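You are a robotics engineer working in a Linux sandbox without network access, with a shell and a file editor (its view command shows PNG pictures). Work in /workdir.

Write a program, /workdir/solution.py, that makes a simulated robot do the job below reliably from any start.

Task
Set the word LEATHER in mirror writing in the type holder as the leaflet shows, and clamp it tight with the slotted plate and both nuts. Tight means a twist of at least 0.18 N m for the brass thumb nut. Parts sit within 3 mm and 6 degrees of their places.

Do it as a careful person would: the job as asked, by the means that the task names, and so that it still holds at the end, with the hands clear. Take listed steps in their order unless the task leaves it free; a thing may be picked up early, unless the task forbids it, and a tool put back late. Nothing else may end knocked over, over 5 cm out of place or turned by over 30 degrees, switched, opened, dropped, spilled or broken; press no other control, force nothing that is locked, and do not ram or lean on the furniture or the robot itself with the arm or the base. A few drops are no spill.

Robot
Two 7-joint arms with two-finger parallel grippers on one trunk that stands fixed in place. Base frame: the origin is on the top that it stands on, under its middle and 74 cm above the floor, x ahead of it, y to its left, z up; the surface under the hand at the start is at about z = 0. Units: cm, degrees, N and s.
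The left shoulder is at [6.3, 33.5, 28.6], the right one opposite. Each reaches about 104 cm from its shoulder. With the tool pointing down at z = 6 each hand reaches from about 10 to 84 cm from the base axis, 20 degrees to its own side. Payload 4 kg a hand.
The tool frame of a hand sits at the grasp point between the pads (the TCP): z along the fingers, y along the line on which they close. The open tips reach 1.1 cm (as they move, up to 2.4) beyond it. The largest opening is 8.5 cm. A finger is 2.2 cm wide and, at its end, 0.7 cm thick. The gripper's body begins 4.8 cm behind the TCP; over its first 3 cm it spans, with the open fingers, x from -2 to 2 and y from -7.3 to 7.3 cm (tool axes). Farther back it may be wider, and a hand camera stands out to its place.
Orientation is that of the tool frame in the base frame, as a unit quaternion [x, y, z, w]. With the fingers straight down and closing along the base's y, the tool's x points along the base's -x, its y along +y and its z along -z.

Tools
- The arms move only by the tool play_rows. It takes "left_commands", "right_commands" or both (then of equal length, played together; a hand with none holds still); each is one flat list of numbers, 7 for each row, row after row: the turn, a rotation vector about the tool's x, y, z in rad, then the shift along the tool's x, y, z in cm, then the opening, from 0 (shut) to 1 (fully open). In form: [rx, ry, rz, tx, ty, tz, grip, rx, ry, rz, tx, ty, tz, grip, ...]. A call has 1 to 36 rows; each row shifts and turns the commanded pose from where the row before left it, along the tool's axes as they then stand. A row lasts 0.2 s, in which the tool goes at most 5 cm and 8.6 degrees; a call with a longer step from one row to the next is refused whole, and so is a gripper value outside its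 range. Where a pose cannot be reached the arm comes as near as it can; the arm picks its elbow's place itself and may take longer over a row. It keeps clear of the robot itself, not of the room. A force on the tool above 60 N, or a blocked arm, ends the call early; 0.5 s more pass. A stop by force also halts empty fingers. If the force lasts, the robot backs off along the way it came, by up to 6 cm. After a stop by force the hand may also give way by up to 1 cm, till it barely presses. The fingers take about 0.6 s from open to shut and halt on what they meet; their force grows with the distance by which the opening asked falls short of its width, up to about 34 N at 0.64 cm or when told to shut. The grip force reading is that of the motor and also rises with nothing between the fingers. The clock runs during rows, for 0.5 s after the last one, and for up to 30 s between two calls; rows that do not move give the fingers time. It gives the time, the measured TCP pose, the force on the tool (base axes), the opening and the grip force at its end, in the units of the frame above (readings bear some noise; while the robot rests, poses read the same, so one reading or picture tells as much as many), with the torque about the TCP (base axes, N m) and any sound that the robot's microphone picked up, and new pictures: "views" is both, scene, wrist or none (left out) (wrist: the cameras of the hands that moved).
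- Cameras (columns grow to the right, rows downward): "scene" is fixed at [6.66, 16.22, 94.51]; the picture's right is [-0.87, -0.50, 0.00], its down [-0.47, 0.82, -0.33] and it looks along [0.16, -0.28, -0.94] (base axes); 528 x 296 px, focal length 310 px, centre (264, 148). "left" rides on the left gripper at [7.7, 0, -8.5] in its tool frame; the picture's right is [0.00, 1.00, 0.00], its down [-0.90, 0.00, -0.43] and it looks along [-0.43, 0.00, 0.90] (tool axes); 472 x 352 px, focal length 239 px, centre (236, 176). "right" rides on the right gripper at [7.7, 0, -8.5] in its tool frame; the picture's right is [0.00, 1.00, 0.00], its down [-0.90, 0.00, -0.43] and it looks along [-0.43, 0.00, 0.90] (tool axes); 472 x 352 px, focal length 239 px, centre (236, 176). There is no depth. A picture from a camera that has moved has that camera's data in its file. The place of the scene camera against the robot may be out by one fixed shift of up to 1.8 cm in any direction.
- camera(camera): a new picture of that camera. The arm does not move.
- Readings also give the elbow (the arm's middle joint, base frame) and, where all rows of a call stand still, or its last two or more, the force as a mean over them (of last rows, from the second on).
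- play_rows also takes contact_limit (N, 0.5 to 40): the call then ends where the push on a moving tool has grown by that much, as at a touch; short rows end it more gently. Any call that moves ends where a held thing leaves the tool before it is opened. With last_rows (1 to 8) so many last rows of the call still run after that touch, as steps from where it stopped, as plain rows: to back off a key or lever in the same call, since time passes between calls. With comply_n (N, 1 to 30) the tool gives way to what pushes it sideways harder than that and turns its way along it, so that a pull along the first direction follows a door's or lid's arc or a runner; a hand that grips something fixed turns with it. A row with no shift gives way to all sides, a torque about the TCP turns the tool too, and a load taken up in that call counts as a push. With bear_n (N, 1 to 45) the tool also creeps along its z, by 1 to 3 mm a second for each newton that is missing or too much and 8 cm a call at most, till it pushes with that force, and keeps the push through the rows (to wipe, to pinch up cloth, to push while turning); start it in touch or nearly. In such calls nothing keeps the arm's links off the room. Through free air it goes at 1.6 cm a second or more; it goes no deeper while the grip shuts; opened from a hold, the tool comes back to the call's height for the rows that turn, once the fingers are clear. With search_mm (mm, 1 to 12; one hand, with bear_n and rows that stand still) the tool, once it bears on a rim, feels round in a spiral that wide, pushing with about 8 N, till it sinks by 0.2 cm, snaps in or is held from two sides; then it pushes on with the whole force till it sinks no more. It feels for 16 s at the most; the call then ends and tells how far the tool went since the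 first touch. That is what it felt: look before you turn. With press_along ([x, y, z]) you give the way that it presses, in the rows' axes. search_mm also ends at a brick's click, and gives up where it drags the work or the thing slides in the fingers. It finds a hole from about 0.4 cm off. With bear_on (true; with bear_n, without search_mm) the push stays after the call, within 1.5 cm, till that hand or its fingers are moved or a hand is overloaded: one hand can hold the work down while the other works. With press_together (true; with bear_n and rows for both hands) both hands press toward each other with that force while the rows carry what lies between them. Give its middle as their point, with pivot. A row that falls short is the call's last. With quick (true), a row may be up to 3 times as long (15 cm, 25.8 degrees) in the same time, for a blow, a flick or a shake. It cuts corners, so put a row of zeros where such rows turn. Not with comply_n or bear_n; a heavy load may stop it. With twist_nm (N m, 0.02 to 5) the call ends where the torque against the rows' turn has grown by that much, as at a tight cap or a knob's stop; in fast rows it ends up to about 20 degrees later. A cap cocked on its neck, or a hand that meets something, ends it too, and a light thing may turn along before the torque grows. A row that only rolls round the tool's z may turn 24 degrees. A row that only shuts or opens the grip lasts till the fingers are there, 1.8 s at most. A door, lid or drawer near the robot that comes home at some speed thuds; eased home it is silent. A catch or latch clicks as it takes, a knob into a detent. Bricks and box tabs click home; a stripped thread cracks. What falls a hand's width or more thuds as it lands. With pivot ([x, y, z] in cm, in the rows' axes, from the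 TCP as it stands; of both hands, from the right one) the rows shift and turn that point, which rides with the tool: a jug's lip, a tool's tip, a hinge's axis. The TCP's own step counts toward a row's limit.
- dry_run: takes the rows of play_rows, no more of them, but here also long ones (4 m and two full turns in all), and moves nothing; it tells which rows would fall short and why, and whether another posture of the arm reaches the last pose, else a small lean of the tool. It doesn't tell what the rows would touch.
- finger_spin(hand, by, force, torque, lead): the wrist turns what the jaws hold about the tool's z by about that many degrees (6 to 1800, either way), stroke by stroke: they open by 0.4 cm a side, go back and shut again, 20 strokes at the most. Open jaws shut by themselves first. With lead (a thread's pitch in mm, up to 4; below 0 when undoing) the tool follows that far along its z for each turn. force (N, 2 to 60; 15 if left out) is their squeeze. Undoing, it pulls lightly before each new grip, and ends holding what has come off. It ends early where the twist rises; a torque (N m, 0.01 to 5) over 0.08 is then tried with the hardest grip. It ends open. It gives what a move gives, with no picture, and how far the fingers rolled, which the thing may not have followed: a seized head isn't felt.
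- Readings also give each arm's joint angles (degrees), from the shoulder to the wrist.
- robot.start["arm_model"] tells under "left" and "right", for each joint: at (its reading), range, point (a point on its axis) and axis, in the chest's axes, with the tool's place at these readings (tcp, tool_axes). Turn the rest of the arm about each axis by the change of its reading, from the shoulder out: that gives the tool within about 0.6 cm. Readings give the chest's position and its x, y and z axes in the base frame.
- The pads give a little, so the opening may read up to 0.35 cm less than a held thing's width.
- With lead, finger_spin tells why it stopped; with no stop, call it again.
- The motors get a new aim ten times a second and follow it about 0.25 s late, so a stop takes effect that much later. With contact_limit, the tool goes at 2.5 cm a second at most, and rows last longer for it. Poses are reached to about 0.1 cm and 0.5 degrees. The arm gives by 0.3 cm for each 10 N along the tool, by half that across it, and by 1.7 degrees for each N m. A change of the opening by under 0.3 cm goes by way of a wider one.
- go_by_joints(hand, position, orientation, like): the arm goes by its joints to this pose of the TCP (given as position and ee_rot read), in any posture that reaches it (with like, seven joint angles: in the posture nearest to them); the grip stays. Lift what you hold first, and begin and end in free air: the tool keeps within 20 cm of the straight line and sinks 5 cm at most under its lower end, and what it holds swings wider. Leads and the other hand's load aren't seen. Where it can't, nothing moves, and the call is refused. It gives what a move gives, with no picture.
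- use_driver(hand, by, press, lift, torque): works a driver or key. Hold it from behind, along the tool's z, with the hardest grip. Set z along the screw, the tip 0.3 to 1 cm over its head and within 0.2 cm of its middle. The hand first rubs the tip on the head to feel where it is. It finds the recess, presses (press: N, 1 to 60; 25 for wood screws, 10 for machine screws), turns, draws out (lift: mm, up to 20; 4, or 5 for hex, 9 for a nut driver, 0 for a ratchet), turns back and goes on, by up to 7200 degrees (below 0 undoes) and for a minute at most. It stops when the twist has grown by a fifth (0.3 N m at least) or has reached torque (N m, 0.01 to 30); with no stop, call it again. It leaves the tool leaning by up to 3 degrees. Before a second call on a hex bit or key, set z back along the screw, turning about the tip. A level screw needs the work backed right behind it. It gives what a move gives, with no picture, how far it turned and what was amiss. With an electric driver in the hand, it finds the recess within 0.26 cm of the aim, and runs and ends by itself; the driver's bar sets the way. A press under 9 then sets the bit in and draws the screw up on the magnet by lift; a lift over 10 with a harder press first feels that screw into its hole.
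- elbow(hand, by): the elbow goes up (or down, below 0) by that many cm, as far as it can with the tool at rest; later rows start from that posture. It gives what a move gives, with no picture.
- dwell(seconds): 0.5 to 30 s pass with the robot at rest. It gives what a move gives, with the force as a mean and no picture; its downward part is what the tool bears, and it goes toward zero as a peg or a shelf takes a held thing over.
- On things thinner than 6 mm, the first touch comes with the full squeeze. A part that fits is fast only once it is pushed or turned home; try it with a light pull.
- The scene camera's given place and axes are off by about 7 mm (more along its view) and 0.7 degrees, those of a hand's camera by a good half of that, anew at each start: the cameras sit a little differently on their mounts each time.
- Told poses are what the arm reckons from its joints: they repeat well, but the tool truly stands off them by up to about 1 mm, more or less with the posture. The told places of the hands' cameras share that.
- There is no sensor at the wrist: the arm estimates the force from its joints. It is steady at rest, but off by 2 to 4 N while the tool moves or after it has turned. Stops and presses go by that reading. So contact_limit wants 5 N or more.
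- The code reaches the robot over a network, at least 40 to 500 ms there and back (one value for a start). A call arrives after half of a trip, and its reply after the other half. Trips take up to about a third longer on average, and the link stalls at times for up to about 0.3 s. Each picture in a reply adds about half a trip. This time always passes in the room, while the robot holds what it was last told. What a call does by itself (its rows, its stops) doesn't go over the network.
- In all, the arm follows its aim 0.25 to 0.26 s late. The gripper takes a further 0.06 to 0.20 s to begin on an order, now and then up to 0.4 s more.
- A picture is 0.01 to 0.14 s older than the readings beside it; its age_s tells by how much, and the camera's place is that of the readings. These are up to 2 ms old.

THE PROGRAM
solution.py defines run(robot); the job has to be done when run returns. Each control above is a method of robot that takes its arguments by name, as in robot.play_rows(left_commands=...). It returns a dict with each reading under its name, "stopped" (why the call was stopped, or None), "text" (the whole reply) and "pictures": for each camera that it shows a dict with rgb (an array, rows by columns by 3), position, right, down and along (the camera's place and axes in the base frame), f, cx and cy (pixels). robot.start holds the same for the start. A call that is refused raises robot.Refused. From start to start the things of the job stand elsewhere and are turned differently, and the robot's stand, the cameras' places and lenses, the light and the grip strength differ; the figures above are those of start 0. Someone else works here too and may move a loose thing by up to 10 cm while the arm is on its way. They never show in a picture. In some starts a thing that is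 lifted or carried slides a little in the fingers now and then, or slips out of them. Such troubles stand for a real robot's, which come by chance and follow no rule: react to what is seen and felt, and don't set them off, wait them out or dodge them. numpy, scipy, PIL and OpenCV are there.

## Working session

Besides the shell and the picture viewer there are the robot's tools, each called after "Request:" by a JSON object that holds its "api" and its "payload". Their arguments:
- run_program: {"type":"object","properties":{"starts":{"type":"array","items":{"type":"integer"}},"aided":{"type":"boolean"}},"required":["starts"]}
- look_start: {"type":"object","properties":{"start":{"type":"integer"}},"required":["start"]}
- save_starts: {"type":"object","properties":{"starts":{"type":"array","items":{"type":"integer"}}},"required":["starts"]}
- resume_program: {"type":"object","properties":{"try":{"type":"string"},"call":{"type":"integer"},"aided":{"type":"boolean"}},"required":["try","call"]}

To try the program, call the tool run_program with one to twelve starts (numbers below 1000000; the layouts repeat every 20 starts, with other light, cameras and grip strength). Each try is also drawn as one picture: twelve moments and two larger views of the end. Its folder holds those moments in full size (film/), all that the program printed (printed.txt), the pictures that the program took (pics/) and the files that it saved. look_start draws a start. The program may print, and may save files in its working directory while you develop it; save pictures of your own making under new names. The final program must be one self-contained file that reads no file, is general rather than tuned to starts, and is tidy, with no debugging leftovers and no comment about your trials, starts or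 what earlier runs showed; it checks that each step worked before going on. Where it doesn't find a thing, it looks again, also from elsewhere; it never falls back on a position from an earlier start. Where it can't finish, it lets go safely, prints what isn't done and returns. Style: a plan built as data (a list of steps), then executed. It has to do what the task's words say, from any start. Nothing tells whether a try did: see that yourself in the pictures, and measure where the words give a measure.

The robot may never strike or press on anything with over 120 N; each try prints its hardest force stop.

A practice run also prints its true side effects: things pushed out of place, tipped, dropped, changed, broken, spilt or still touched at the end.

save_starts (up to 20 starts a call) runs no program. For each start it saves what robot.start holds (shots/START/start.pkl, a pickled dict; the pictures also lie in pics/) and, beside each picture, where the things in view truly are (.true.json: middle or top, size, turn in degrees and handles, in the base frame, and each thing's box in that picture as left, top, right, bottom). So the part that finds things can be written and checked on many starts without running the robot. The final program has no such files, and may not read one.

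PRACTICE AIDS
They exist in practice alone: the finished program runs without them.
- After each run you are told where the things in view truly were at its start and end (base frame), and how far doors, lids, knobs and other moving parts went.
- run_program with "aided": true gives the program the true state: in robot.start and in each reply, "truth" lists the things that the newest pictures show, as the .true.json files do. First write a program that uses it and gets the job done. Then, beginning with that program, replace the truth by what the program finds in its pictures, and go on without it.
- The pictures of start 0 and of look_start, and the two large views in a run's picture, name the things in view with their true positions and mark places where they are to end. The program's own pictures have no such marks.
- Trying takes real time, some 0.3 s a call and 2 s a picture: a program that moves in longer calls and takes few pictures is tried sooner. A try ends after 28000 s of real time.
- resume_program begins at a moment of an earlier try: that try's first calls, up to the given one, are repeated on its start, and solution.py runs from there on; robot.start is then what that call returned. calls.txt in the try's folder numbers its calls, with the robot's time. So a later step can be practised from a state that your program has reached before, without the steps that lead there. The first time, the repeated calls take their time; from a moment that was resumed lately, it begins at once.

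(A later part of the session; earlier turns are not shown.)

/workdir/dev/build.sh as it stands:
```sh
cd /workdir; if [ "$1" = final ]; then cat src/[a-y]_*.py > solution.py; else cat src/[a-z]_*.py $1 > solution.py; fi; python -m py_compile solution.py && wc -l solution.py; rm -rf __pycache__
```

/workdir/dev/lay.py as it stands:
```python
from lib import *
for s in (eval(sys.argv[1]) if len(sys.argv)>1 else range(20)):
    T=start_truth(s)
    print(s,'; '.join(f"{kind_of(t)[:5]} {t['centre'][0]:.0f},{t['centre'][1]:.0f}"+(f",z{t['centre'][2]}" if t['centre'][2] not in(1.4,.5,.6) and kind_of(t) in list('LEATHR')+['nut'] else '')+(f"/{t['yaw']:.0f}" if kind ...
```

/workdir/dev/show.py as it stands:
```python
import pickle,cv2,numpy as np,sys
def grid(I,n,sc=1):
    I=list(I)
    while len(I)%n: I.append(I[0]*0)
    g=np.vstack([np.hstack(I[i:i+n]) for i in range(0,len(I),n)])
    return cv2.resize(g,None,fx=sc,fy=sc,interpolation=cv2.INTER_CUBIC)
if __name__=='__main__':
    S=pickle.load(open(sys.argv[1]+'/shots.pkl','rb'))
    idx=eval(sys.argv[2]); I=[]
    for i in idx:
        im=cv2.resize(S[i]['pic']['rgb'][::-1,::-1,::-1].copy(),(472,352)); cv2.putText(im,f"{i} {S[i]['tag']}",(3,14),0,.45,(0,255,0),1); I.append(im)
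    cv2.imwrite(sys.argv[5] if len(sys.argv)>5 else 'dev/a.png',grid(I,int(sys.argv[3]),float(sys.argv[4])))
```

```bash
cd /workdir; cat src/f_grasp.py src/g_job.py
```

```text
# ------------------------------------------------------------------- seats and grasp plans

@dataclass(frozen=True)
class Seat:
    """Where a part belongs, in the holder's frame."""
    kind: str
    x: float
    z: float

    def pose(self, yaw=0):
        return flat(self.x, 0, self.z, yaw)

    def ways_in(self, tool):
        """The like poses in which the part can be put in, with the tool here in the part's frame."""
        def suits(tool):
            if self.kind == NUT:
                return norm(tool[:2, 3]) < 0.1
            off_neighbour = self.kind == PLATE or tool[0, 3] + 1.2 < FONT[self.kind][0] / 2
            return abs(tool[1, 1]) > 0.9 and off_neighbour and tool[2, 3] < 4.2

        return [self.pose(yaw) for yaw in range(0, 360, PERIOD[self.kind])
                if lean(tool @ DOWN) < 1 and suits(turn(z=yaw) @ tool)]


def type_seats():
    """The types lie packed against the pocket's first end; the last one sits amid the play."""
    widths = np.array([FONT[letter][0] for letter in WORD])
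    places = POCKET_END - np.cumsum(widths + 0.01) + widths / 2
    places[-1] = (places[-1] + widths[-1] / 2 - POCKET_END) / 2
    return [Seat(letter, x, POCKET_FLOOR) for letter, x in zip(WORD, places)]


TYPE_SEATS = type_seats()
PLATE_SEAT = Seat(PLATE, 0, HOLDER_HEIGHT)
NUT_SEATS = [Seat(NUT, x, STUD_HEIGHT - 0.43) for x in (STUD_X, -STUD_X)]
SEATS = TYPE_SEATS + [PLATE_SEAT] + NUT_SEATS

QUARTER_TURNS = [turn(*vector) for vector in Rotation.create_group("O").as_rotvec(degrees=True)]
PAD = grid(1.05, 1.85, 0.1).reshape(-1, 3)[:, [0, 2, 1]] - (0, 0, 1.85)


@dataclass
class Grasp:
    """The tool's pose in the part's frame, the part's width there and the opening to come with."""
    tool: np.ndarray
    width: float
    opening: float
    cost: float = 0.0


def holds_across(part, frame, half, tilt):
    """Grasps on one pair of a part's faces, by depth, offset and opening; the firmest first."""
    width = round(2 * half[1], 1)
    offsets = {PLATE: (1.5,), NUT: (0.4, 0.8)}.get(part.kind, (abs(1.25 - half[0]), 0.9, 1.3))
    face = half * (0.3, 1, 1) if part.kind == NUT and not part.fallen else half
    grasps = []
    for depth, offset in product((1.6, 1.1, 0.8, 0.45, 0.35), np.r_[0, offsets, np.negative(offsets)]):
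        tip = shift(offset, 0, depth - half[2] - 1.1 * abs(np.sin(np.radians(tilt)))) @ turn(y=tilt)
        area = (abs(put(tip, PAD)) < face).all(1).sum() / 100
        if depth < 2 * half[2] - 0.01 and area > 0.3:
            cost = 0.7 / area + 0.3 * abs(offset) + abs(tilt) / 60
            grasps += [Grasp(frame @ tip @ shift(z=-tips(width)), width, width + play, cost + extra)
                       for play, extra in ((1.6, 0), (0.7, 0.4))]
    return sorted(grasps, key=lambda grasp: grasp.cost)


def grasps_for(bench, part, tilts, suits=lambda tool: True):
    """For each attitude of the tool, the grasp that best keeps clear of the things round the part."""
    near = [one for one in bench.low_things(part) + MAST if one.distance(part.middle) < 12]
    body = solids(part.kind)[0]
    half = body.half[[0, 0, 2]] if part.kind == NUT else body.half
    frames = [(body.pose @ turn(z=spin) @ quarter, half @ abs(quarter[:3, :3]))
              for spin in range(0, 90, PERIOD[part.kind]) for quarter in QUARTER_TURNS]
    steepest = min(lean(part.pose @ frame @ DOWN) for frame, _ in frames)
    for (frame, sides), tilt in product(frames, tilts):
        if lean(part.pose @ frame @ DOWN) > steepest + 1 or sides[1] > 3:
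            continue
        foot = part.boxes()[1:] if part.kind in FONT and abs(frame[0, 1]) < 0.1 else []
        best = None
        for grasp in holds_across(part, frame, sides, tilt):
            if (best and grasp.cost + 0.4 > best.cost) or not suits(grasp.tool):
                continue
            points = put(part.pose @ grasp.tool,
                         np.vstack([hand_points(grasp.opening), hand_points(grasp.width)]))
            room = clearance(points, near + foot) if points[:, 2].min() > 0.03 else 0
            grasp.cost += 0.2 / np.clip(room, 0.01, 0.5)
            if room > 0.08 and (not best or grasp.cost < best.cost):
                best = grasp
        if best:
            yield best


def free_spots(bench, part):
    """Bare places on the table that both arms reach; roomy ones near the part first."""
    spots = put(bench.holder, grid(26, 16, 2).reshape(-1, 3))
    patches = spots[:, None] + grid(2, 2, 1).reshape(-1, 3)
    bare = np.max([view.at(view.bare_table, patches) for view in bench.overviews], axis=0).mean(1)
    room = np.min([one.distance(spots) for one in bench.low_things(part)]
                  + [one.distance(spots) - 4 for one in bench.tall_things()], axis=0)
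    reach = np.array([norm((spots - arm.foot)[:, :2], axis=1) for arm in (bench.arm, bench.idle)])
    good = (room > 3.5) & (reach.min(0) > 32) & (reach.max(0) < 68)
    cost = norm((spots - part.middle)[:, :2], axis=1) - 5 * np.minimum(room, 7) - 100 * bare
    return spots[good][np.argsort(cost[good])][:36:3]


def standing_place(bench, arm, part, grasp, attitude):
    """A pose on the bare table at which the arm can leave the part in this attitude, or None."""
    bulk, low = hand_points(grasp.opening), bench.low_things(part)
    lying = Part(part.kind, attitude)
    attitude = shift(*-lying.middle[:2], -lying.corners()[:, 2].min()) @ attitude
    if lean(attitude @ grasp.tool @ DOWN) > 62 or put(attitude @ grasp.tool, bulk)[:, 2].min() < 0.03:
        return None
    across = grasp.tool @ turn(z=90)
    unturned = heading(part.pose @ across) - heading(attitude @ across)
    for spot, yaw in product(free_spots(bench, part), sorted(range(-180, 180, 30), key=abs)):
        pose = flat(*spot[:2], 0, unturned + yaw) @ attitude
        points = np.vstack([put(pose @ grasp.tool, bulk), put(pose, surface(solids(part.kind), 1.5))])
        if clearance(points, low) > 0.8 and bench.effort(arm, pose @ grasp.tool, bulk) < np.inf:
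            return pose
    return None


def way_in(bench, arm, seat, grasp):
    """Of the seat's like poses, the one that twists this arm least, or None."""
    postures = [(bench.posture(arm, bench.holder @ pose @ grasp.tool), pose)
                for pose in seat.ways_in(grasp.tool)]
    postures = [(abs(joints[6]), pose) for joints, pose in postures if joints is not None]
    return min(postures, key=itemgetter(0))[1] if postures else None


def plan_move(bench, part, seat):
    """(arm, grasp, goal, direct): into the seat, or else to where the part can be taken better."""
    options = []
    unpropped = clearance(surface(part.boxes(), 0.5), bench.fixtures()) > 0.5 and lean(part.pose) < 1
    if part.kind == seat.kind and (unpropped or part.kind == PLATE):
        options += [(grasp.cost, grasp, None) for grasp in grasps_for(bench, part, [0], seat.ways_in)]
    attitudes = [(1.5, turn())]
    if part.fallen:
        attitudes += [(1.5, DOWN)] if part.kind == NUT else [(5, turn(y=90)), (5, turn(y=-90))]
        attitudes += [(8, part.pose)]
    for grasp in grasps_for(bench, part, (0, 35, -35, 55, -55) if part.fallen else (0, 20, -20)):
        options += [(grasp.cost + extra, grasp, attitude) for extra, attitude in attitudes]
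    options = [(cost + change, arm, grasp, attitude) for cost, grasp, attitude in options
               for change, arm in ((0, bench.arm), (0.8, bench.idle))]
    for _, arm, grasp, attitude in sorted(options, key=itemgetter(0)):
        if bench.effort(arm, part.pose @ grasp.tool, hand_points(grasp.opening)) < np.inf:
            direct = attitude is None
            goal = (way_in(bench, arm, seat, grasp) if direct
                    else standing_place(bench, arm, part, grasp, attitude))
            if goal is not None:
                return arm, grasp, goal, direct
    raise Trouble(f"there is no way to take hold of the {part.kind}")


# ------------------------------------------------------------------------- handling parts

TORQUE = 0.28
LEVEL = (0.3, 0.3, 0.01, 0.01, 0.01)
AROUND = [(0, 0, 0)] + list(circle((0, 0, 0), 0.3, 6)[:, :3])


def pick(bench, part, grasp):
    """Take hold of the part, after a last look from just above it."""
    arm, tool = bench.arm, part.pose @ grasp.tool
    arm.grip(grasp.opening)
    bench.travel(tool)
    over = part.corners()[:, 2].max() + 1 - put(tool, hand_points(grasp.opening))[:, 2].min()
    arm.move(shift(z=max(over, 2.5)) @ tool)
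    view = bench.masked(arm.look())
    if part.fallen:
        pose = part.pose if brass_match(view, part.middle)(part) > 0.2 else None
    else:
        pose = refit([view], part, (*LEVEL, 2), AROUND)
    if pose is None or apart(pose[:3, 3], part.pose[:3, 3]) > 0.6:
        raise Trouble(f"the {part.kind} is no longer where it was")
    part.pose, tool = pose, pose @ grasp.tool
    if arm.feel(tool) and arm.aim[2, 3] > tool[2, 3] + 0.25:
        raise Trouble(f"the fingers met something beside the {part.kind}")
    arm.grip(0)
    if abs(arm.width - grasp.width) > (0.65 if part.fallen else 0.3):
        raise Trouble(f"the fingers did not close on the {part.kind}")
    bench.loose.remove(part)
    arm.load = Part(part.kind, inv(grasp.tool))


def sight_load(arm, view, doubt):
    """Measure anew where the held part sits in the fingers. Gives how far that is from before."""
    pose = refit([view], Part(arm.load.kind, view.tool @ arm.load.pose), doubt, AROUND)
    if pose is None:
        return np.inf
    before, arm.load.pose = arm.load.pose, inv(view.tool) @ pose
    return norm((arm.load.pose - before)[:3, 3])


def lift(arm):
    if arm.feel(shift(z=2) @ arm.aim, 0.5, 15):
        arm.grip(arm.width + 0.8)
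        raise Trouble("the part does not come free")


def lower_over(bench, tool):
    """Carry the held part to just above everything on the table, over this pose of the tool."""
    bench.travel(tool)
    bench.arm.move(shift(z=FREE_HEIGHT - put(tool, bench.arm.bulk())[:, 2].min()) @ tool)


def let_go(arm):
    arm.grip(arm.width + 0.8)
    arm.rise(3.5)


def set_down(bench, pose):
    """Leave the held part on the table at this pose."""
    arm = bench.arm
    kind, tool = arm.load.kind, pose @ inv(arm.load.pose)
    lower_over(bench, tool)
    if not arm.feel(shift(z=1) @ tool, 0.5):
        arm.feel(shift(z=-0.3) @ tool, 0.15, 6)
    bench.loose.append(Part(kind, pose, 1.0))
    let_go(arm)


def put_aside(bench):
    arm = bench.arm
    part, tool = Part(arm.load.kind, arm.aim @ arm.load.pose), inv(arm.load.pose)
    pose = standing_place(bench, arm, part, Grasp(tool, arm.width, arm.width + 0.8), turn())
    set_down(bench, bench.taken_from if pose is None or part.kind == PLATE else pose)


def insert(bench, seat, goal):
    """Aim the held part at its seat by sight, and feel it in."""
    arm = bench.arm
    aside = shift(-0.3 if seat.kind in FONT else 0)
    lower_over(bench, bench.holder @ aside @ goal @ inv(arm.load.pose))
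    view = arm.look()
    if seat.kind == PLATE:
        slid = sight_load(arm, view, (0.5, 0.1, 0.2, 0.05, 3, 1)) > 2
    else:
        slid = sight_load(arm, view, (*LEVEL, 0.01)) > 0.1
    if slid:
        raise Trouble(f"the {seat.kind} has slid in the fingers")
    holder = bench.sight_holder([view], [one.at(view.tool) for one in arm.load.boxes()])
    tool, beside = (holder @ way @ goal @ inv(arm.load.pose) for way in (shift(), aside))
    high = 2.5 if seat.kind == PLATE else 0.9
    touched = arm.feel(shift(z=high + 0.1) @ beside, 0.4) or arm.feel(shift(z=high) @ tool, 0.4)
    if not touched:
        arm.feel(shift(z=-0.3) @ tool, 0.15, 6)
    if arm.measured()[2, 3] > tool[2, 3] + 0.25:
        arm.play([arm.aim] * 2, bear_n=8, search_mm=3)
    if arm.measured()[2, 3] > tool[2, 3] + 0.25:
        raise Trouble(f"the {seat.kind} does not go in")
    bench.loose.append(Part(seat.kind, holder @ goal, 1.0))
    if seat.kind == NUT:
        arm.spin(720, TORQUE)
    let_go(arm)


def look_at_seat(bench, seat, ahead=0):
    point = put(bench.holder, (seat.x + ahead, 0, seat.z + 0.5))
    return bench.look_at(point, PLATE_VIEWS, 16) if seat.kind == PLATE else bench.look_at(point)


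def in_seat(bench, seat, views):
    """The part that the views show rightly in this seat, in the holder's frame, or None."""
    holder = bench.sight_holder(views)
    part = bench.settled(views, Part(seat.kind, holder @ seat.pose()))
    if part is None:
        return None
    pose = inv(holder) @ part.pose
    square = lean(pose) < 1 and (seat.kind == NUT or abs(heading(pose)) < 6)
    near = apart(pose[:3, 3], (seat.x, 0)) < 0.28 and pose[2, 3] < seat.z + 0.3
    return Part(seat.kind, pose) if square and near else None


# -------------------------------------------------------------------------------- the job

def park_arms(bench):
    for arm in (bench.arm, bench.idle):
        arm.swing(arm.park, arm.parked)


def survey(bench):
    """Find and measure the holder, then whatever stands round it."""
    views = []
    for places in OVERVIEWS:
        views += bench.look_over(places)
        bench.leaflet = find_leaflet(views)
        bench.holder = next((pose for pose in map(find_holder, views) if pose is not None), None)
        if bench.holder is not None and bench.leaflet:
            break
    if bench.holder is None:
        raise Trouble("the type holder is not to be seen")
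    bench.take_stock(bench.calibrate(views))


def set_part(bench, seat):
    """Fetch a part for this seat, put it in and see that it sits there."""
    for _ in range(5):
        part = bench.find(seat.kind)
        if part.kind != seat.kind or apart(put(inv(bench.holder), part.middle), (seat.x, 0)) > 0.4:
            seated = None
        else:
            seated = in_seat(bench, seat, bench.last_views)
        if seated:
            bench.loose.remove(part)
            bench.placed[seat] = seated
            return
        arm, grasp, goal, direct = plan_move(bench, part, seat)
        bench.use(arm)
        pick(bench, part, grasp)
        bench.taken_from = part.pose
        if direct:
            sight_load(arm, arm.look(), (*LEVEL, 0.01))
        lift(arm)
        if direct:
            insert(bench, seat, goal)
        else:
            set_down(bench, goal)
    raise Trouble(f"the {seat.kind} is still not in its place")


def tighten(bench, seat):
    """Turn the nut until it takes the torque, and takes it again without turning."""
    grasp = Grasp(shift(z=tips(2.5) - 0.1) @ DOWN, 2.5, 3.8)
    ways = [(arm, way_in(bench, arm, seat, grasp)) for arm in (bench.arm, bench.idle)]
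    arm, goal = next(((arm, goal) for arm, goal in ways if goal is not None), (None, None))
    if arm is None:
        raise Trouble("neither arm reaches the nut")
    bench.use(arm)
    for _ in range(6):
        arm.grip(grasp.opening)
        lower_over(bench, bench.holder @ goal @ grasp.tool)
        if arm.feel(bench.sight_holder([arm.look()]) @ goal @ grasp.tool):
            raise Trouble("the fingers do not get round the nut")
        tight = arm.spin(900, TORQUE) and arm.rolled < 25
        arm.rise(3.5)
        if tight:
            return
    raise Trouble("the nut does not take the torque")


def check_word(bench):
    for index, seat in enumerate(TYPE_SEATS):
        if index % 4 == 0:
            views = look_at_seat(bench, seat, -1.8)
        if not in_seat(bench, seat, views):
            if PLATE_SEAT not in bench.placed and not in_seat(bench, seat, look_at_seat(bench, seat)):
                bench.placed.pop(seat, None)
                set_part(bench, seat)
            raise Trouble(f"the {seat.kind} did not sit right")


def check_clamp(bench):
    for seat in NUT_SEATS:
        nut = in_seat(bench, seat, look_at_seat(bench, seat))
        if not nut or nut.pose[2, 3] > HOLDER_HEIGHT + PLATE_HEIGHT + 0.3:
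            raise Trouble("a nut is not down on the plate")


def withdraw(bench):
    bench.travel(bench.arm.park)


PLAN = [
    ("raise both arms", park_arms, ()),
    ("survey the table", survey, ()),
    *[(f"set the {seat.kind} type", set_part, (seat,)) for seat in TYPE_SEATS],
    ("proofread the word", check_word, ()),
    ("lay on the slotted plate", set_part, (PLATE_SEAT,)),
    ("start the right nut", set_part, (NUT_SEATS[0],)),
    ("start the left nut", set_part, (NUT_SEATS[1],)),
    ("tighten the left nut", tighten, (NUT_SEATS[1],)),
    ("tighten the right nut", tighten, (NUT_SEATS[0],)),
    ("try the left nut again", tighten, (NUT_SEATS[1],)),
    ("see that both nuts are down", check_clamp, ()),
    ("proofread the clamped word", check_word, ()),
]
ATTEMPTS = 6


def recover(bench):
    """Leave the working hand empty and slack."""
    if bench.arm.load:
        put_aside(bench)
    elif bench.arm.opening == 0:
        let_go(bench.arm)


def carry_out(bench, name, action, arguments):
    """Try a step until it has worked. Gives whether it has."""
    for _ in range(ATTEMPTS):
        try:
            recover(bench)
            action(bench, *arguments)
            return True
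        except (Trouble, bench.robot.Refused, np.linalg.LinAlgError, cv2.error) as trouble:
            print(f"Trying to {name}: {trouble}")
    return False


def run(robot):
    bench, undone = Bench(robot), list(PLAN)
    while undone and carry_out(bench, *undone[0]):
        undone.pop(0)
    carry_out(bench, "take the hands clear", withdraw, ())
    print("Not done: " + "; ".join(step[0] for step in undone) if undone else "LEATHER is set and clamped.")
```

```bash
cd /workdir; cat src/z_log.py; cat dev/fake.py; cat dev/lib.py
```

```text
# ---- development wrapper
import pickle, time, traceback
np.set_printoptions(precision=2, suppress=True, linewidth=220)
_LOG = {'file': 'log.txt', 'calls': [], 'robot': None, 'depth': 0}
def _log(*a):
    with open(_LOG['file'], 'a') as f: f.write(f"{len(_LOG['calls']):3d} " + ' ' * _LOG['depth'] + ' '.join(map(_fmt, a)) + '\n')
def _fmt(x):
    if isinstance(x, np.ndarray) and x.shape == (4, 4):
        t = lean(x @ DOWN) if x[2, 2] < -.3 else lean(x)
        return f"<{x[0,3]:.2f} {x[1,3]:.2f} {x[2,3]:.2f} y{heading(x):.1f}" + (f" t{t:.1f}" if t > .05 else '') + ('v>' if x[2, 2] < -.3 else '>')
    if isinstance(x, Part): return {SPOT: '?', STRANGER: '!'}.get(x.kind, x.kind) + _fmt(x.pose)
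    if isinstance(x, Box): return 'Box' + _fmt(x.pose) + str(x.half)
    if isinstance(x, Grasp): return f"Grasp({_fmt(x.tool)} w{x.width} o{x.opening:.1f} c{x.cost:.2f})"
    if isinstance(x, Arm): return x.hand
    if isinstance(x, View): return f"V{getattr(x, 'n', '')}"
    if isinstance(x, Seat): return f"Seat({x.kind} {x.x:.2f})"
    if isinstance(x, Bench): return ''
    if isinstance(x, (list, tuple)): return '[' + ' '.join(map(_fmt, x)) + ']'
    if isinstance(x, float): return f"{x:.2f}"
    return str(x)
def _traced(f, name, entry=False):
    def g(*a, **k):
        if entry: _log('>', name, *a)
        _LOG['depth'] += 1; t = time.process_time()
        try: r = f(*a, **k)
        except Trouble as e:
            if not hasattr(e, 'told'): e.told = 1; _log('TROUBLE', name, e)
            raise
        finally: _LOG['depth'] -= 1
        if not entry: _log(name, *a, '->', r, f"({time.process_time() - t:.1f}s)")
        return r
    return g
for _n in 'find_holder find_leaflet find_board fit_fallen plan_move in_seat'.split(): globals()[_n] = _traced(globals()[_n], _n)
for _n in 'pick insert set_down'.split(): globals()[_n] = _traced(globals()[_n], _n, True)
for _n in 'examine settled'.split(): setattr(Bench, _n, _traced(getattr(Bench, _n), _n))
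def _wrap(owner, name, after):
    f = owner[name] if isinstance(owner, dict) else getattr(owner, name)
    def g(*a, **k):
        r = f(*a, **k); after(r, *a); return r
    owner.__setitem__(name, g) if isinstance(owner, dict) else setattr(owner, name, g)
_wrap(Bench, 'take_stock', lambda r, b, *a: _log('stock', b.loose))
_wrap(Bench, 'calibrate', lambda r, b, *a: _log('calibrated', b.arm, b.holder, b.arm.camera.mount[:3, 3], angles(b.arm.camera.mount)))
_wrap(Bench, 'sight_holder', lambda r, b, v, *a: _log('holder', v, r))
_wrap(Arm, 'look', lambda r, a: setattr(r, 'n', len(_LOG['calls']) - 1))
_wrap(globals(), 'sight_load', lambda r, a, v, d: _log('load', v, a.load, 'at', v.tool @ a.load.pose, 'moved', r))
_carry_out = carry_out
def carry_out(bench, name, *a):
    _LOG['bench'] = bench; _log('STEP', name, 't', bench.arm.reply['time'])
    return _carry_out(bench, name, *a)
class _Spy:
    def __init__(s, robot): s.robot, s.start, s.Refused = robot, robot.start, robot.Refused
    def __getattr__(s, name):
        def call(**k):
            try: r = getattr(s.robot, name)(**k)
            except s.robot.Refused as e:
                _log('REFUSED', name, k, e); _LOG['calls'].append((name, k, str(e))); raise
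            h = k.get('hand') or ('left' if 'left_commands' in k else 'right')
            if r.get('stopped') or name == 'finger_spin' or 'bear_n' in k:
                _log(name, {a: b for a, b in k.items() if 'commands' not in a}, np.array(r[h + '_position']), np.array(r[h + '_force']), r[h + '_grip_width'],
                     [l[:90] for l in r['text'].split('\n') if not l.startswith(('left_', 'right_', 'time', 'chest')) and 'allow a turn' not in l])
            if r.get('truth') and r.get('pictures') and h + '_position' in r:
                near = [f"{t['name'].replace('letter ', '')[:5]}{t['centre']}{t['yaw']}/{t['tilt']}" for t in r['truth'] if apart(t['centre'], r[h + '_position']) < 2]
                if near: _log('   truth', *near)
            _LOG['calls'].append((name, k, r))
            return r
        return call
_run = run
def run(robot):
    try: _run(_Spy(robot))
    except Exception: _log(traceback.format_exc()); raise
    finally:
        b = _LOG.get('bench'); _log('END t', b.arm.reply['time'], 'cpu', time.process_time())
        if _LOG['file'] == 'log.txt':
            pickle.dump((robot.start, _LOG['calls'], {a.hand: (a.camera.mount, a.camera.table_hue, a.holder) for a in (b.arm, b.idle)}), open('calls.pkl', 'wb'))
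"""Kinematic stand-in for the robot, to shake out logic errors."""
import os; os.environ['OMP_NUM_THREADS']=os.environ['OPENBLAS_NUM_THREADS']='1'
import lib
from lib import *
cv2.setNumThreads(1)
exec(compile(open('/workdir/src/z_log.py').read(),'/workdir/src/z_log.py','exec'),lib.__dict__)
def world(st):
    T=start_truth(st)
    for f in glob.glob(f'/workdir/runs/007_start{20+st%20}/shots.pkl'):
        for s in pickle.load(open(f,'rb')): T+=[t for t in s['truth'] if all(apart(t['centre'],u['centre'])>1 for u in T)]
    parts=[];W={'leaflet':dict(centre=[61,4],yaw=-90)}
    if st%20==18: T+=[dict(name=n,centre=c,yaw=30,tilt=0) for n,c in(('letter l type',[10,-4,1.4]),('nut',[12,-12,.5]),('nut',[20,-24,.5]))]
    for t in T:
        k=kind_of(t); c=np.array(t['centre'],float); W[k]=t
        if k in FONT or k in('nut','plate'):
            if k=='plate': c[2]=1.65
            if k=='nut': c[2]=.55
            parts.append(Part(k,flat(*c,t['yaw'])@turn(y=t['tilt'])@shift(z=-{'nut':.55,'plate':.25}.get(k,1.4))))
    bx,by=W['type board']['centre'][:2]
    H=flat(round((bx-11.5)/5)*5,round((by+.5)/5)*5-.5,0,-90); B=BOARD.at(flat(bx,by,0,W['type board']['yaw']))
    L=box(21.3,(0,30),(-.3,0)).at(flat(*W['leaflet']['centre'][:2],0,W['leaflet']['yaw'])@shift(y=-9)@turn(x=60))
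    R=[b.at(flat(*W['plate']['centre'][:2],0,W['plate']['yaw'])) for b in PLATE_REST]
    return parts,H,B,L,R
class Fake:
    class Refused(Exception): pass
    def __init__(s,st,events=()):
        s.start=pickle.load(open(f'/workdir/shots/{st%20}/start.pkl','rb')); s.parts,s.H,s.B,s.L,s.R=world(st); s.rng=np.random.default_rng(st); s.t=0; s.events=list(events); s.grabs=0
        s.k={h:Arm(s,h) for h in('left','right')}; s.pose={h:a.measured() for h,a in s.k.items()}; s.q={h:a.joints for h,a in s.k.items()}; s.w={h:8.5 for h in s.k}; s.held={h:None for h in s.k}
        s.mount={h:nudge(s.rng.normal(0,.25,6)) for h in s.k}; s.turned={}
        s.tex=cv2.resize((s.rng.random((40,56))>.3).astype(np.float32),(430,300),interpolation=cv2.INTER_CUBIC)
    def fixed(s): return [b.at(s.H) for b in HOLDER+[RED_BAR]]+[s.B,s.L]+s.R+MAST
    def render(s,h):
        told=s.pose[h]@CAMERA; C=told@s.mount[h]; eye=C[:3,3]; u,v=np.meshgrid(np.arange(472)-235.5,np.arange(352)-175.5); D=np.dstack([u/239,v/239,u*0+1])@C[:3,:3].T
        depth=np.where(D[...,2]<0,-eye[2]/np.minimum(D[...,2],-1e-6),1e6); im=np.zeros(D.shape)+(185,178,155)
        steel,wood,brass=(105,108,115),(165,115,65),(190,140,35)
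        hb=[box(10.5,2.4,(0,1.6)),HOLDER[1]]+[b for k in(-1,1) for b in(box((5.14*k,10.5*k),2.4,(0,2.23)),box(10.5,(1.24*k,2.4*k),(0,2.23)))]+[Box(b.pose,b.half*(.6,.6,1)) for b in STUDS]
        items=[(b.at(s.H),steel,None) for b in hb]+[(RED_BAR.at(s.H),(160,55,55),None),(s.B,wood,None),(s.L,(220,220,215),'leaf')]+[(b,wood,None) for b in s.R]+[(b,(50,50,55),None) for b in MAST[:-1]+[b.at(s.pose[h]) for b in finger_boxes(s.w[h])]]
        items+=[(b,(190,195,205) if p.kind=='plate' else brass,p) for p in s.parts for b in p.boxes()]
        for b,col,p in items:
            loc=put(inv(C),b.corners())
            if loc[:,2].max()<.5: continue
            if loc[:,2].min()<.5: x0,y0,x1,y1=0,0,472,352
            else: px=loc[:,:2]/loc[:,2:]*239+(236,176); x0,y0=np.clip(px.min(0)-1,0,999).astype(int); x1,y1=np.clip(px.max(0)+2,0,999).astype(int)
            d=D[y0:y1,x0:x1]
            if not d.size: continue
            t=b.entry(eye,eye+d); m=(t<depth[y0:y1,x0:x1])&(t>0); P=eye+d[m]*t[m][:,None]; l=put(inv(b.pose),P); ax=(abs(l)-b.half).argmax(1); c=np.outer(.7+.3*abs(b.pose[2,ax])+.08*abs(b.pose[0,ax]),col)
            if p=='leaf': c*=.3+.7*s.tex[np.clip((l[:,1]+15)*10,0,299).astype(int),np.clip((l[:,0]+21.3)*10,0,429).astype(int)][:,None]
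            elif p:
                l=put(inv(p.pose),P)
                if p.kind=='plate':
                    ok=~(((abs(l[:,:2])<SLOT).all(1))|(np.hypot(abs(l[:,0])-8.6,l[:,1])<.37)); c=c[ok]; m[m]=ok
                elif p.kind=='nut': c[norm(l[:,:2],axis=1)<.315]=(40,30,10)
                else: top=l[:,2]>2.699; c[top]=(40,38,35)+ink(p.kind,l[top],.03)[:,None]*(175,150,85)
            im[y0:y1,x0:x1][m]=c; depth[y0:y1,x0:x1][m]=t[m]
        im=np.clip(cv2.GaussianBlur(im,(0,0),.6)+s.rng.normal(0,1.2,im.shape),0,255).astype(np.uint8)
        return dict(rgb=im,position=told[:3,3],right=told[:3,0],down=told[:3,1],along=told[:3,2],f=239.,cx=236,cy=176)
    def reply(s,stopped=None,view=None,**k):
        r=dict(stopped=stopped,text=str(stopped),time=round(s.t),pictures={view:s.render(view)} if view else {},**k)
        for h in s.k: r.update({h+'_position':s.pose[h][:3,3],h+'_ee_rot':Rotation.from_matrix(s.pose[h][:3,:3]).as_quat(),h+'_grip_width':s.w[h],h+'_joint angles':s.q[h],h+'_force':np.zeros(3)})
        return r
    def put(s,h,pose):
        s.pose[h]=pose
        if s.held[h]: s.held[h][0].pose=pose@s.held[h][1]
    def scatter(s,p,att):
        while True:
            q=Part(p.kind,turn(z=s.rng.uniform(0,360))@att); q.pose=shift(*p.middle[:2]+s.rng.uniform(-7,7,2),-q.corners()[:,2].min())@q.pose
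            if clearance(surface(q.boxes(),.5),s.fixed()+[b for o in s.parts if o is not p for b in o.boxes()])>.1: p.pose=q.pose; lib._log('EVENT',p); return
    def go_by_joints(s,hand,position,orientation,like):
        h=hand; s.t+=1+abs(np.array(like)-s.q[h]).max()/20; s.q[h]=np.array(like); s.put(h,nudge(np.r_[position,Rotation.from_quat(orientation).as_rotvec(degrees=True)]))
        if s.held[h] and ('drop',s.grabs) in s.events:
            p=s.held[h][0]; s.held[h]=None; s.w[h]=0; s.scatter(p,[turn(y=90),turn(x=98),turn(y=180),turn()][s.rng.integers(3) if p.kind in FONT else 3 if p.kind=='plate' else 0]); return s.reply('the held thing left the tool')
        if ('move',s.grabs) in s.events and not s.held[h]:
            for p in s.parts:
                if apart(p.middle,position)<2 and p.pose[2,3]<1: s.scatter(p,turn()); s.events.remove(('move',s.grabs)); break
        return s.reply()
    def play_rows(s,left_commands=None,right_commands=None,views=None,**k):
        h='left' if left_commands else 'right'; rows=np.reshape(left_commands or right_commands,(-1,7))
        if len(rows)>36 or norm(rows[:,:3],axis=1).max()>.15 or norm(rows[:,3:6],axis=1).max()>5 or rows[:,6].max()>1: raise s.Refused('long')
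        s.t+=.5
        for row in rows:
            s.t+=.2; old=s.pose[h]; s.put(h,old@nudge(np.r_[row[3:6],np.degrees(row[:3])])); w=row[6]*8.5
            if w>0: s.held[h]=None; s.w[h]=w
            elif not s.held[h] and s.w[h]>0:
                was,s.w[h]=s.w[h],0
                for p in s.parts:
                    l=put(inv(s.pose[h]),surface(p.boxes(),.15)); l=l[(abs(l[:,0])<1.1)&(abs(l[:,1])<was/2)&(l[:,2]<2.4)]
                    if len(l): s.w[h]=np.ptp(l[:,1]); s.held[h]=p,shift(y=-(l[:,1].max()+l[:,1].min())/2)@inv(s.pose[h])@p.pose; s.grabs+=1; s.put(h,s.pose[h]); break
            if norm(row[:6])>1e-6:
                q=s.k[h].solve(s.pose[h],s.q[h]); s.q[h]=s.q[h] if q is None else q
                pts=put(s.pose[h],hand_points(round(s.w[h],1))); p=s.held[h] and s.held[h][0]
                hit=min(clearance(pts,s.fixed()+[b for o in s.parts if o is not p for b in o.boxes()]),pts[:,2].min())<-.05
                if hit: lib._log('HAND HIT',s.pose[h])
                if p: hit|=p.corners()[:,2].min()<-.05+({'nut':3.37,'plate':2.23}.get(p.kind,1.6) if HOLDER[0].at(s.H).distance(np.r_[p.middle[:2],1])<0 else 0) and s.pose[h][2,3]<old[2,3]
                if hit and 'contact_limit' in k: s.put(h,old); return s.reply('the force on the tool changed')
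        return s.reply(view=h if views else None)
    def finger_spin(s,hand,by,**k):
        p=min(s.parts,key=lambda p:apart(p.middle,s.pose[hand][:3,3])); s.held[hand]=None; s.w[hand]=3.7; a=s.turned.get(p,0); d=min(by,2250-a); s.turned[p]=a+d; p.pose[2,3]=3.37-(a+d)/3600; s.t+=d/14
        return s.reply('the twist at the wrist rose to the torque asked for' if d<by else None,**{'fingers rolled':d})
if __name__=='__main__':
    for st in eval(sys.argv[1]):
        f=Fake(st,eval(sys.argv[2]) if len(sys.argv)>2 else ()); lib._LOG.update(file=f'/tmp/fake{st}.txt',calls=[]); open(lib._LOG['file'],'w'); t=time.time()
        print('==',st)
        try: lib.run(f)
        except Exception: import traceback; traceback.print_exc(limit=-4)
        print('sim',round(f.t),'real',round(time.time()-t),'calls',len(lib._LOG['calls']),'pics',sum(bool(c[2]['pictures']) for c in lib._LOG['calls']),'grabs',f.grabs,'hits',open(lib._LOG['file']).read().count('HAND HIT'),flush=True)
import sys,pickle,time,json,glob
sys.path.insert(0,'/workdir/dev')
from show import grid as montage
for _f in sorted(glob.glob('/workdir/src/[a-y]_*.py')): exec(compile(open(_f).read(),_f,'exec'))
np.set_printoptions(precision=2,suppress=True,linewidth=190)
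def six(T): return np.r_[T[:3,3],angles(T)]
def kind_of(t):
    n=t['name']; return n[7].upper() if n.startswith('letter') else 'nut' if 'nut' in n else 'plate' if n=='slotted plate' else n
def start_truth(st):
    T={}
    for c in('scene','left','right'):
        for t in json.load(open(f'/workdir/shots/{st%20}/pics/000_{c}.true.json'))['things']: T[t['name'],tuple(t['centre'])]=t
    return list(T.values())
def centre(part): return put(part.pose,[0,0,{'nut':.55,'plate':.25}.get(part.kind,1.4)])
def compare(part,truth):
    c=centre(part); t=min(truth,key=lambda t:norm(c-t['centre'])); per=180 if part.kind in('H','plate') else 360
    return kind_of(t),c-t['centre'],0 if part.kind=='nut' else (heading(part.pose)-t['yaw']+per/2)%per-per/2
```

```bash
cd /workdir; grep -n -E "TROUBLE|REFUSED|STEP|Trying|Not done" /tmp/fake7.txt | tail -30; echo ----; grep -n -E "TROUBLE|REFUSED|STEP|Trying|Not done" /tmp/fake18.txt | tail -30; python dev/lay.py "[7,18]"
```

```text
1:  0 STEP raise both arms t 0.00
2:  2 STEP survey the table t 8
8: 20 STEP set the L type t 69
25: 50 STEP set the E type t 116
42: 80 STEP set the A type t 158
57:107 STEP set the T type t 202
72:133 STEP set the H type t 237
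88:159 STEP set the E type t 277
103:185 STEP set the R type t 325
119:223 STEP proofread the word t 411
141:231 STEP lay on the slotted plate t 421
157:258 STEP start the right nut t 460
174:286 STEP start the left nut t 553
175:288  TROUBLE examine the right arm has no clear way
176:289  TROUBLE examine the right arm has no clear way
177:290  TROUBLE examine the right arm has no clear way
178:291  TROUBLE examine the right arm has no clear way
179:292  TROUBLE examine the right arm has no clear way
180:293  TROUBLE examine the right arm has no clear way
181:293 STEP take the hands clear t 565
----
1:  0 STEP raise both arms t 0.00
2:  2 STEP survey the table t 8
8: 20 STEP set the L type t 68
30: 66 STEP set the E type t 161
45: 92 STEP set the A type t 208
60:118 STEP set the T type t 248
75:144 STEP set the H type t 296
90:170 STEP set the E type t 336
165:372 STEP take the hands clear t 938
7 L 29,-16/-132; E 37,31/-138; A 13,2/-11; T 28,-12/-40; H 37,-12/-54; E 38,18/9; R 12,7/90; plate 26,21/-10; nut 13,-13; nut 4,-11; leafl 51,4/-90; type  32,4; plate 26,21/-100
18 E 18,35/-101; A 34,-11/-173; T 22,-15/166; H 26,-17/50; E 30,-13/84; R 7,8/-38; plate 25,23/-17; leafl 50,6/-89; type  32,4
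```

```bash
cd /workdir; sh dev/build.sh
```

```text
1667 solution.py
```

Request:
{"api": "run_program", "payload": {"starts": [100,101,102,104,110,112], "aided": true}}

```text
start 100: the program ran to its end; ended at 1281 s after 471 calls; force stops 0; side effects: none; picture: runs/012_start100/film.png
truly, at the start (base frame, cm): letter l type middle [22.9, -25.7, 1.4], turned -76.0 degrees; letter e type middle [39.0, -25.7, 1.4], turned -81.0 degrees; letter a type middle [29.2, -11.5, 1.4], turned -95.0 degrees; letter t type middle [39.8, 21.6, 1.4], turned 116.0 degrees; letter h type middle [37.2, -16.1, 1.4], turned -32.0 degrees; letter e type middle [21.9, -11.6, 1.4], turned 95.0 degrees; letter r type middle [17.7, -22.2, 1.4], turned -138.0 degrees; slotted plate middle [25.0, 21.5, 1.7], turned 10.0 degrees; brass thumb nut middle [17.3, -15.9, 0.6], turned 64.0 degrees; brass thumb nut middle [18.4, -0.1, 0.6], turned 171.0 degrees; leaflet middle [54.8, 10.1, 13.3], turned -87.0 degrees; letter v type middle [33.8, 0.1, 2.0], turned -90.0 degrees; letter m type middle [39.2, 6.7, 2.0], turned -90.0 degrees; type board middle [36.5, 4.5, 0.5], turned -90.0 degrees
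truly, at the end (base frame, cm): letter l type middle [25.0, 0.0, 3.0], turned -90.0 degrees; letter e type middle [25.0, 7.2, 3.0], turned -90.0 degrees; letter a type middle [25.0, 2.7, 3.0], turned -90.0 degrees; letter t type middle [25.0, 4.3, 3.0], turned -90.0 degrees; letter h type middle [25.0, 5.8, 3.0], turned -90.0 degrees; letter e type middle [25.0, 1.2, 3.0], turned -90.0 degrees; letter r type middle [25.0, 8.6, 3.0], turned -90.0 degrees; slotted plate middle [25.0, 4.5, 2.5], turned 90.0 degrees; brass thumb nut middle [25.0, 13.1, 3.3], turned -150.0 degrees; brass thumb nut middle [25.0, -4.1, 3.3], turned 136.0 degrees
Trying to set the E type: the E has slid in the fingers
Trying to set the H type: the H is no longer where it was
Trying to set the E type: the E has slid in the fingers
LEATHER is set and clamped.

start 101: the program ran to its end; ended at 1364 s after 672 calls; force stops 0; side effects: none; picture: runs/012_start101/film.png
truly, at the start (base frame, cm): letter l type middle [41.0, -15.9, 1.4], turned -82.0 degrees; letter e type middle [34.3, -12.5, 1.4], turned -105.0 degrees; letter a type middle [44.1, -19.8, 1.4], turned -39.0 degrees; letter t type middle [43.0, 18.4, 1.4], turned -54.0 degrees; letter h type middle [23.6, 18.8, 1.4], turned -2.0 degrees; letter e type middle [29.6, -12.0, 1.4], turned 1.0 degrees; letter r type middle [24.3, -6.8, 1.4], turned 86.0 degrees; slotted plate middle [37.0, 23.5, 1.7], turned 0.0 degrees; brass thumb nut middle [21.3, -25.3, 0.6], turned 107.0 degrees; brass thumb nut middle [17.9, 0.3, 0.6], turned -142.0 degrees; leaflet middle [62.2, 9.7, 13.3], turned -88.0 degrees; letter m type middle [44.2, 6.7, 2.0], turned -90.0 degrees; type board middle [41.5, 4.5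, 0.5], turned -90.0 degrees; letter v type middle [38.8, 0.1, 2.0], turned -90.0 degrees; plate rest middle [37.0, 23.5, 0.7], turned -90.0 degrees
truly, at the end (base frame, cm): letter l type middle [30.0, 0.0, 3.0], turned -90.0 degrees; letter e type middle [30.0, 7.4, 3.0], turned -91.0 degrees; letter a type middle [30.0, 2.7, 3.0], turned -90.0 degrees; letter t type middle [30.0, 4.3, 3.0], turned -90.0 degrees; letter h type middle [30.0, 5.8, 3.0], turned 90.0 degrees; letter e type middle [30.0, 1.2, 3.0], turned -90.0 degrees; letter r type middle [30.0, 8.9, 3.0], turned -90.0 degrees; slotted plate middle [30.0, 4.5, 2.6], turned 90.0 degrees; brass thumb nut middle [30.0, 13.1, 3.9], turned 129.0 degrees; brass thumb nut middle [30.0, -4.1, 3.7], turned -101.0 degrees
Trying to set the L type: the L does not go in
Trying to set the L type: the L does not go in
Trying to set the L type: the L does not go in
Trying to set the A type: the A does not go in
Trying to set the A type: the A does not go in
Trying to set the T type: the T does not go in
Trying to set the T type: the T does not go in
Trying to set the E type: the E has slid in the fingers
Trying to set the R type: the R is no longer where it was
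Trying to set the R type: the R has slid in the fingers
Trying to start the left nut: the nut does not go in
Trying to start the left nut: the nut slipped out of the fingers
Trying to start the left nut: no nut is to be seen
Trying to start the left nut: no nut is to be seen
Trying to start the left nut: no nut is to be seen
Trying to start the left nut: no nut is to be seen
Not done: start the left nut; tighten the left nut; tighten the right nut; try the left nut again; see that both nuts are down; proofread the clamped word

start 102: the program ran to its end; ended at 1862 s after 747 calls; force stops 0; side effects: none; picture: runs/012_start102/film.png
truly, at the start (base frame, cm): letter l type middle [16.6, 7.5, 1.4], turned -111.0 degrees; letter e type middle [38.9, -21.4, 1.4], turned -109.0 degrees; letter a type middle [33.8, -4.6, 1.4], turned -153.0 degrees; letter t type middle [43.6, -15.6, 1.4], turned -136.0 degrees; letter h type middle [36.3, 31.7, 1.4], turned 110.0 degrees; letter e type middle [31.4, -27.2, 1.4], turned 23.0 degrees; letter r type middle [34.0, 11.3, 1.4], turned 142.0 degrees; slotted plate middle [33.6, 22.4, 1.7], turned 0.0 degrees; brass thumb nut middle [30.4, -19.3, 0.6], turned -50.0 degrees; brass thumb nut middle [21.4, -6.5, 0.6], turned 132.0 degrees; leaflet middle [59.4, -1.6, 13.3], turned -92.0 degrees; letter v type middle [38.8, -4.9, 2.0], turned -90.0 degrees; letter m type middle [44.2, 1.7, 2.0], turned -90.0 degrees; type board middle [41.5, -0.5, 0.5], turned -90.0 degrees; plate rest middle [33.6, 22.4, 0.7], turned -90.0 degrees; white stiffener frame middle [34.0, 38.7, 1.5], turned 0.0 degrees
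truly, at the end (base frame, cm): letter l type middle [30.0, -5.0, 3.0], turned -90.0 degrees; letter e type middle [30.0, -3.7, 3.0], turned -90.0 degrees; letter a type middle [30.0, -2.2, 3.0], turned -90.0 degrees; letter t type middle [30.0, -0.7, 3.0], turned -90.0 degrees; letter h type middle [30.0, 0.8, 3.0], turned 90.0 degrees; letter e type middle [30.0, 2.3, 3.0], turned -90.0 degrees; letter r type middle [29.9, 3.9, 3.0], turned -90.0 degrees; slotted plate middle [29.9, -0.4, 2.5], turned 90.0 degrees; brass thumb nut middle [30.0, 8.1, 3.3], turned 65.0 degrees; brass thumb nut middle [30.0, -9.1, 3.3], turned 0.0 degrees
Trying to set the T type: the T slipped out of the fingers
Trying to set the H type: the H has slid in the fingers
Trying to set the H type: the H has slid in the fingers
Trying to set the H type: the H slipped out of the fingers
Trying to set the R type: the R slipped out of the fingers
Trying to start the left nut: the nut slipped out of the fingers
LEATHER is set and clamped.

start 104: the program ran to its end; ended at 3588 s after 2299 calls; force stops 0; side effects: none; picture: runs/012_start104/film.png
truly, at the start (base frame, cm): letter l type middle [13.9, -6.8, 1.4], turned 80.0 degrees; letter e type middle [23.2, -2.3, 1.4], turned 19.0 degrees; letter a type middle [49.3, 2.6, 1.4], turned -163.0 degrees; letter t type middle [33.3, -29.0, 1.4], turned 13.0 degrees; letter h type middle [32.8, -23.2, 1.4], turned -6.0 degrees; letter e type middle [32.9, 8.0, 0.7], turned 16.0 degrees; letter r type middle [33.9, 24.1, 1.4], turned 12.0 degrees; slotted plate middle [36.7, 14.2, 1.7], turned 1.0 degrees; brass thumb nut middle [21.5, -7.9, 0.6], turned 6.0 degrees; brass thumb nut middle [48.2, -20.7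, 0.6], turned 145.0 degrees; plate rest middle [36.7, 14.2, 0.7], turned -89.0 degrees; letter m type middle [44.2, -3.3, 2.0], turned -90.0 degrees; leaflet middle [62.1, -6.6, 13.3], turned -89.0 degrees; type board middle [41.5, -5.5, 0.5], turned -90.0 degrees; letter v type middle [38.8, -9.9, 2.0], turned -90.0 degrees; white stiffener frame middle [34.0, 33.7, 1.5], turned 0.0 degrees
truly, at the end (base frame, cm): letter l type middle [30.0, -10.0, 3.0], turned -90.0 degrees; letter e type middle [30.0, -8.8, 3.0], turned -90.0 degrees; letter a type middle [30.0, -7.2, 3.0], turned -90.0 degrees; letter t type middle [30.0, -5.7, 3.0], turned -90.0 degrees; letter h type middle [30.0, -4.1, 3.0], turned 90.0 degrees; letter e type middle [23.4, -7.0, 0.7], turned -66.0 degrees; letter r type middle [33.9, 24.1, 1.4], turned 12.0 degrees; slotted plate middle [36.7, 14.2, 1.7], turned 1.0 degrees; brass thumb nut middle [21.3, -8.0, 0.6], turned 3.0 degrees; brass thumb nut middle [48.2, -20.7, 0.6], turned 145.0 degrees
Trying to set the L type: the L slipped out of the fingers
Trying to set the L type: the L slipped out of the fingers
Trying to set the E type: the E slipped out of the fingers
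Trying to set the E type: the E slipped out of the fingers
Trying to set the E type: the left arm did not get where it was sent: fell short
Trying to set the E type: the E slipped out of the fingers
Trying to set the T type: the T slipped out of the fingers
Trying to set the T type: the T slipped out of the fingers
Trying to set the H type: the H has slid in the fingers
Trying to set the H type: the H slipped out of the fingers
Trying to set the E type: no E is to be seen
Trying to set the E type: no E is to be seen
Trying to set the E type: no E is to be seen
Trying to set the E type: no E is to be seen
Trying to set the E type: no E is to be seen
Trying to set the E type: no E is to be seen
Not done: set the E type; set the R type; proofread the word; lay on the slotted plate; start the right nut; start the left nut; tighten the left nut; tighten the right nut; try the left nut again; see that both nuts are down; proofread the clamped word

start 110: the program ran to its end; ended at 1323 s after 459 calls; force stops 0; side effects: none; picture: runs/012_start110/film.png
truly, at the start (base frame, cm): letter l type middle [39.6, 34.2, 1.4], turned 92.0 degrees; letter e type middle [38.2, -23.4, 1.4], turned 133.0 degrees; letter a type middle [21.4, -20.4, 1.4], turned -86.0 degrees; letter t type middle [18.7, 11.2, 1.4], turned -91.0 degrees; letter h type middle [35.8, 29.9, 1.4], turned -25.0 degrees; letter e type middle [35.6, -12.8, 1.4], turned -55.0 degrees; letter r type middle [26.1, 29.9, 1.4], turned -156.0 degrees; slotted plate middle [38.9, 22.2, 1.7], turned -1.0 degrees; brass thumb nut middle [20.8, 0.8, 0.6], turned 144.0 degrees; brass thumb nut middle [22.3, 5.8, 0.6], turned -178.0 degrees; letter v type middle [38.8, 0.1, 2.0],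 turned -90.0 degrees; letter m type middle [44.2, 6.7, 2.0], turned -90.0 degrees; type board middle [41.5, 4.5, 0.5], turned -90.0 degrees; leaflet middle [62.6, -0.1, 13.3], turned -90.0 degrees; white stiffener frame middle [34.0, 43.7, 1.5], turned 0.0 degrees; plate rest middle [38.9, 22.2, 0.7], turned -91.0 degrees
truly, at the end (base frame, cm): letter l type middle [30.0, 0.0, 3.0], turned -90.0 degrees; letter e type middle [30.0, 7.2, 3.0], turned -90.0 degrees; letter a type middle [30.0, 2.7, 3.0], turned -90.0 degrees; letter t type middle [30.0, 4.3, 3.0], turned -90.0 degrees; letter h type middle [30.0, 5.8, 3.0], turned 90.0 degrees; letter e type middle [30.0, 1.2, 3.0], turned -90.0 degrees; letter r type middle [30.0, 8.7, 3.0], turned -90.0 degrees; slotted plate middle [29.9, 4.5, 2.5], turned 90.0 degrees; brass thumb nut middle [30.0, 13.1, 3.3], turned 78.0 degrees; brass thumb nut middle [30.0, -4.1, 3.3], turned 138.0 degrees
Trying to set the A type: the A slipped out of the fingers
Trying to set the T type: the T has slid in the fingers
Trying to lay on the slotted plate: the fingers did not close on the plate
LEATHER is set and clamped.

start 112: the program ran to its end; ended at 1562 s after 591 calls; force stops 0; side effects: none; picture: runs/012_start112/film.png
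truly, at the start (base frame, cm): letter l type middle [22.6, 18.9, 1.4], turned -176.0 degrees; letter e type middle [40.1, 32.1, 1.4], turned 150.0 degrees; letter a type middle [34.0, -0.1, 1.4], turned -102.0 degrees; letter t type middle [48.0, 15.0, 1.4], turned -112.0 degrees; letter h type middle [32.5, 16.4, 1.6], turned 121.0 degrees; letter e type middle [34.4, 6.2, 1.4], turned -56.0 degrees; letter r type middle [17.7, 6.7, 1.4], turned 91.0 degrees; slotted plate middle [35.8, 24.8, 1.7], turned -12.0 degrees; brass thumb nut middle [28.8, -20.9, 0.6], turned 86.0 degrees; brass thumb nut middle [14.2, -3.7, 0.6], turned 147.0 degrees; plate rest middle [35.8, 24.8, 0.7], turned -102.0 degrees; leaflet middle [61.5, 7.4, 13.3], turned -88.0 degrees; letter m type middle [44.2, 6.7, 2.0], turned -90.0 degrees; white stiffener frame middle [34.0, 43.7, 1.5], turned 0.0 degrees; letter v type middle [38.8, 0.1, 2.0], turned -90.0 degrees; type board middle [41.5, 4.5, 0.5], turned -90.0 degrees
truly, at the end (base frame, cm): letter l type middle [30.0, 0.0, 3.0], turned -90.0 degrees; letter e type middle [30.0, 7.3, 3.0], turned -90.0 degrees; letter a type middle [30.0, 2.7, 3.0], turned -90.0 degrees; letter t type middle [30.0, 4.3, 3.0], turned -90.0 degrees; letter h type middle [30.0, 5.8, 3.0], turned 90.0 degrees; letter e type middle [30.0, 1.2, 3.0], turned -90.0 degrees; letter r type middle [30.0, 8.9, 3.0], turned -90.0 degrees; slotted plate middle [30.0, 4.5, 2.5], turned 90.0 degrees; brass thumb nut middle [30.0, 13.1, 3.3], turned -78.0 degrees; brass thumb nut middle [30.0, -4.1, 3.3], turned 13.0 degrees
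Trying to set the L type: the L slipped out of the fingers
Trying to set the A type: the A has slid in the fingers
Trying to set the H type: the H is no longer where it was
LEATHER is set and clamped.
```

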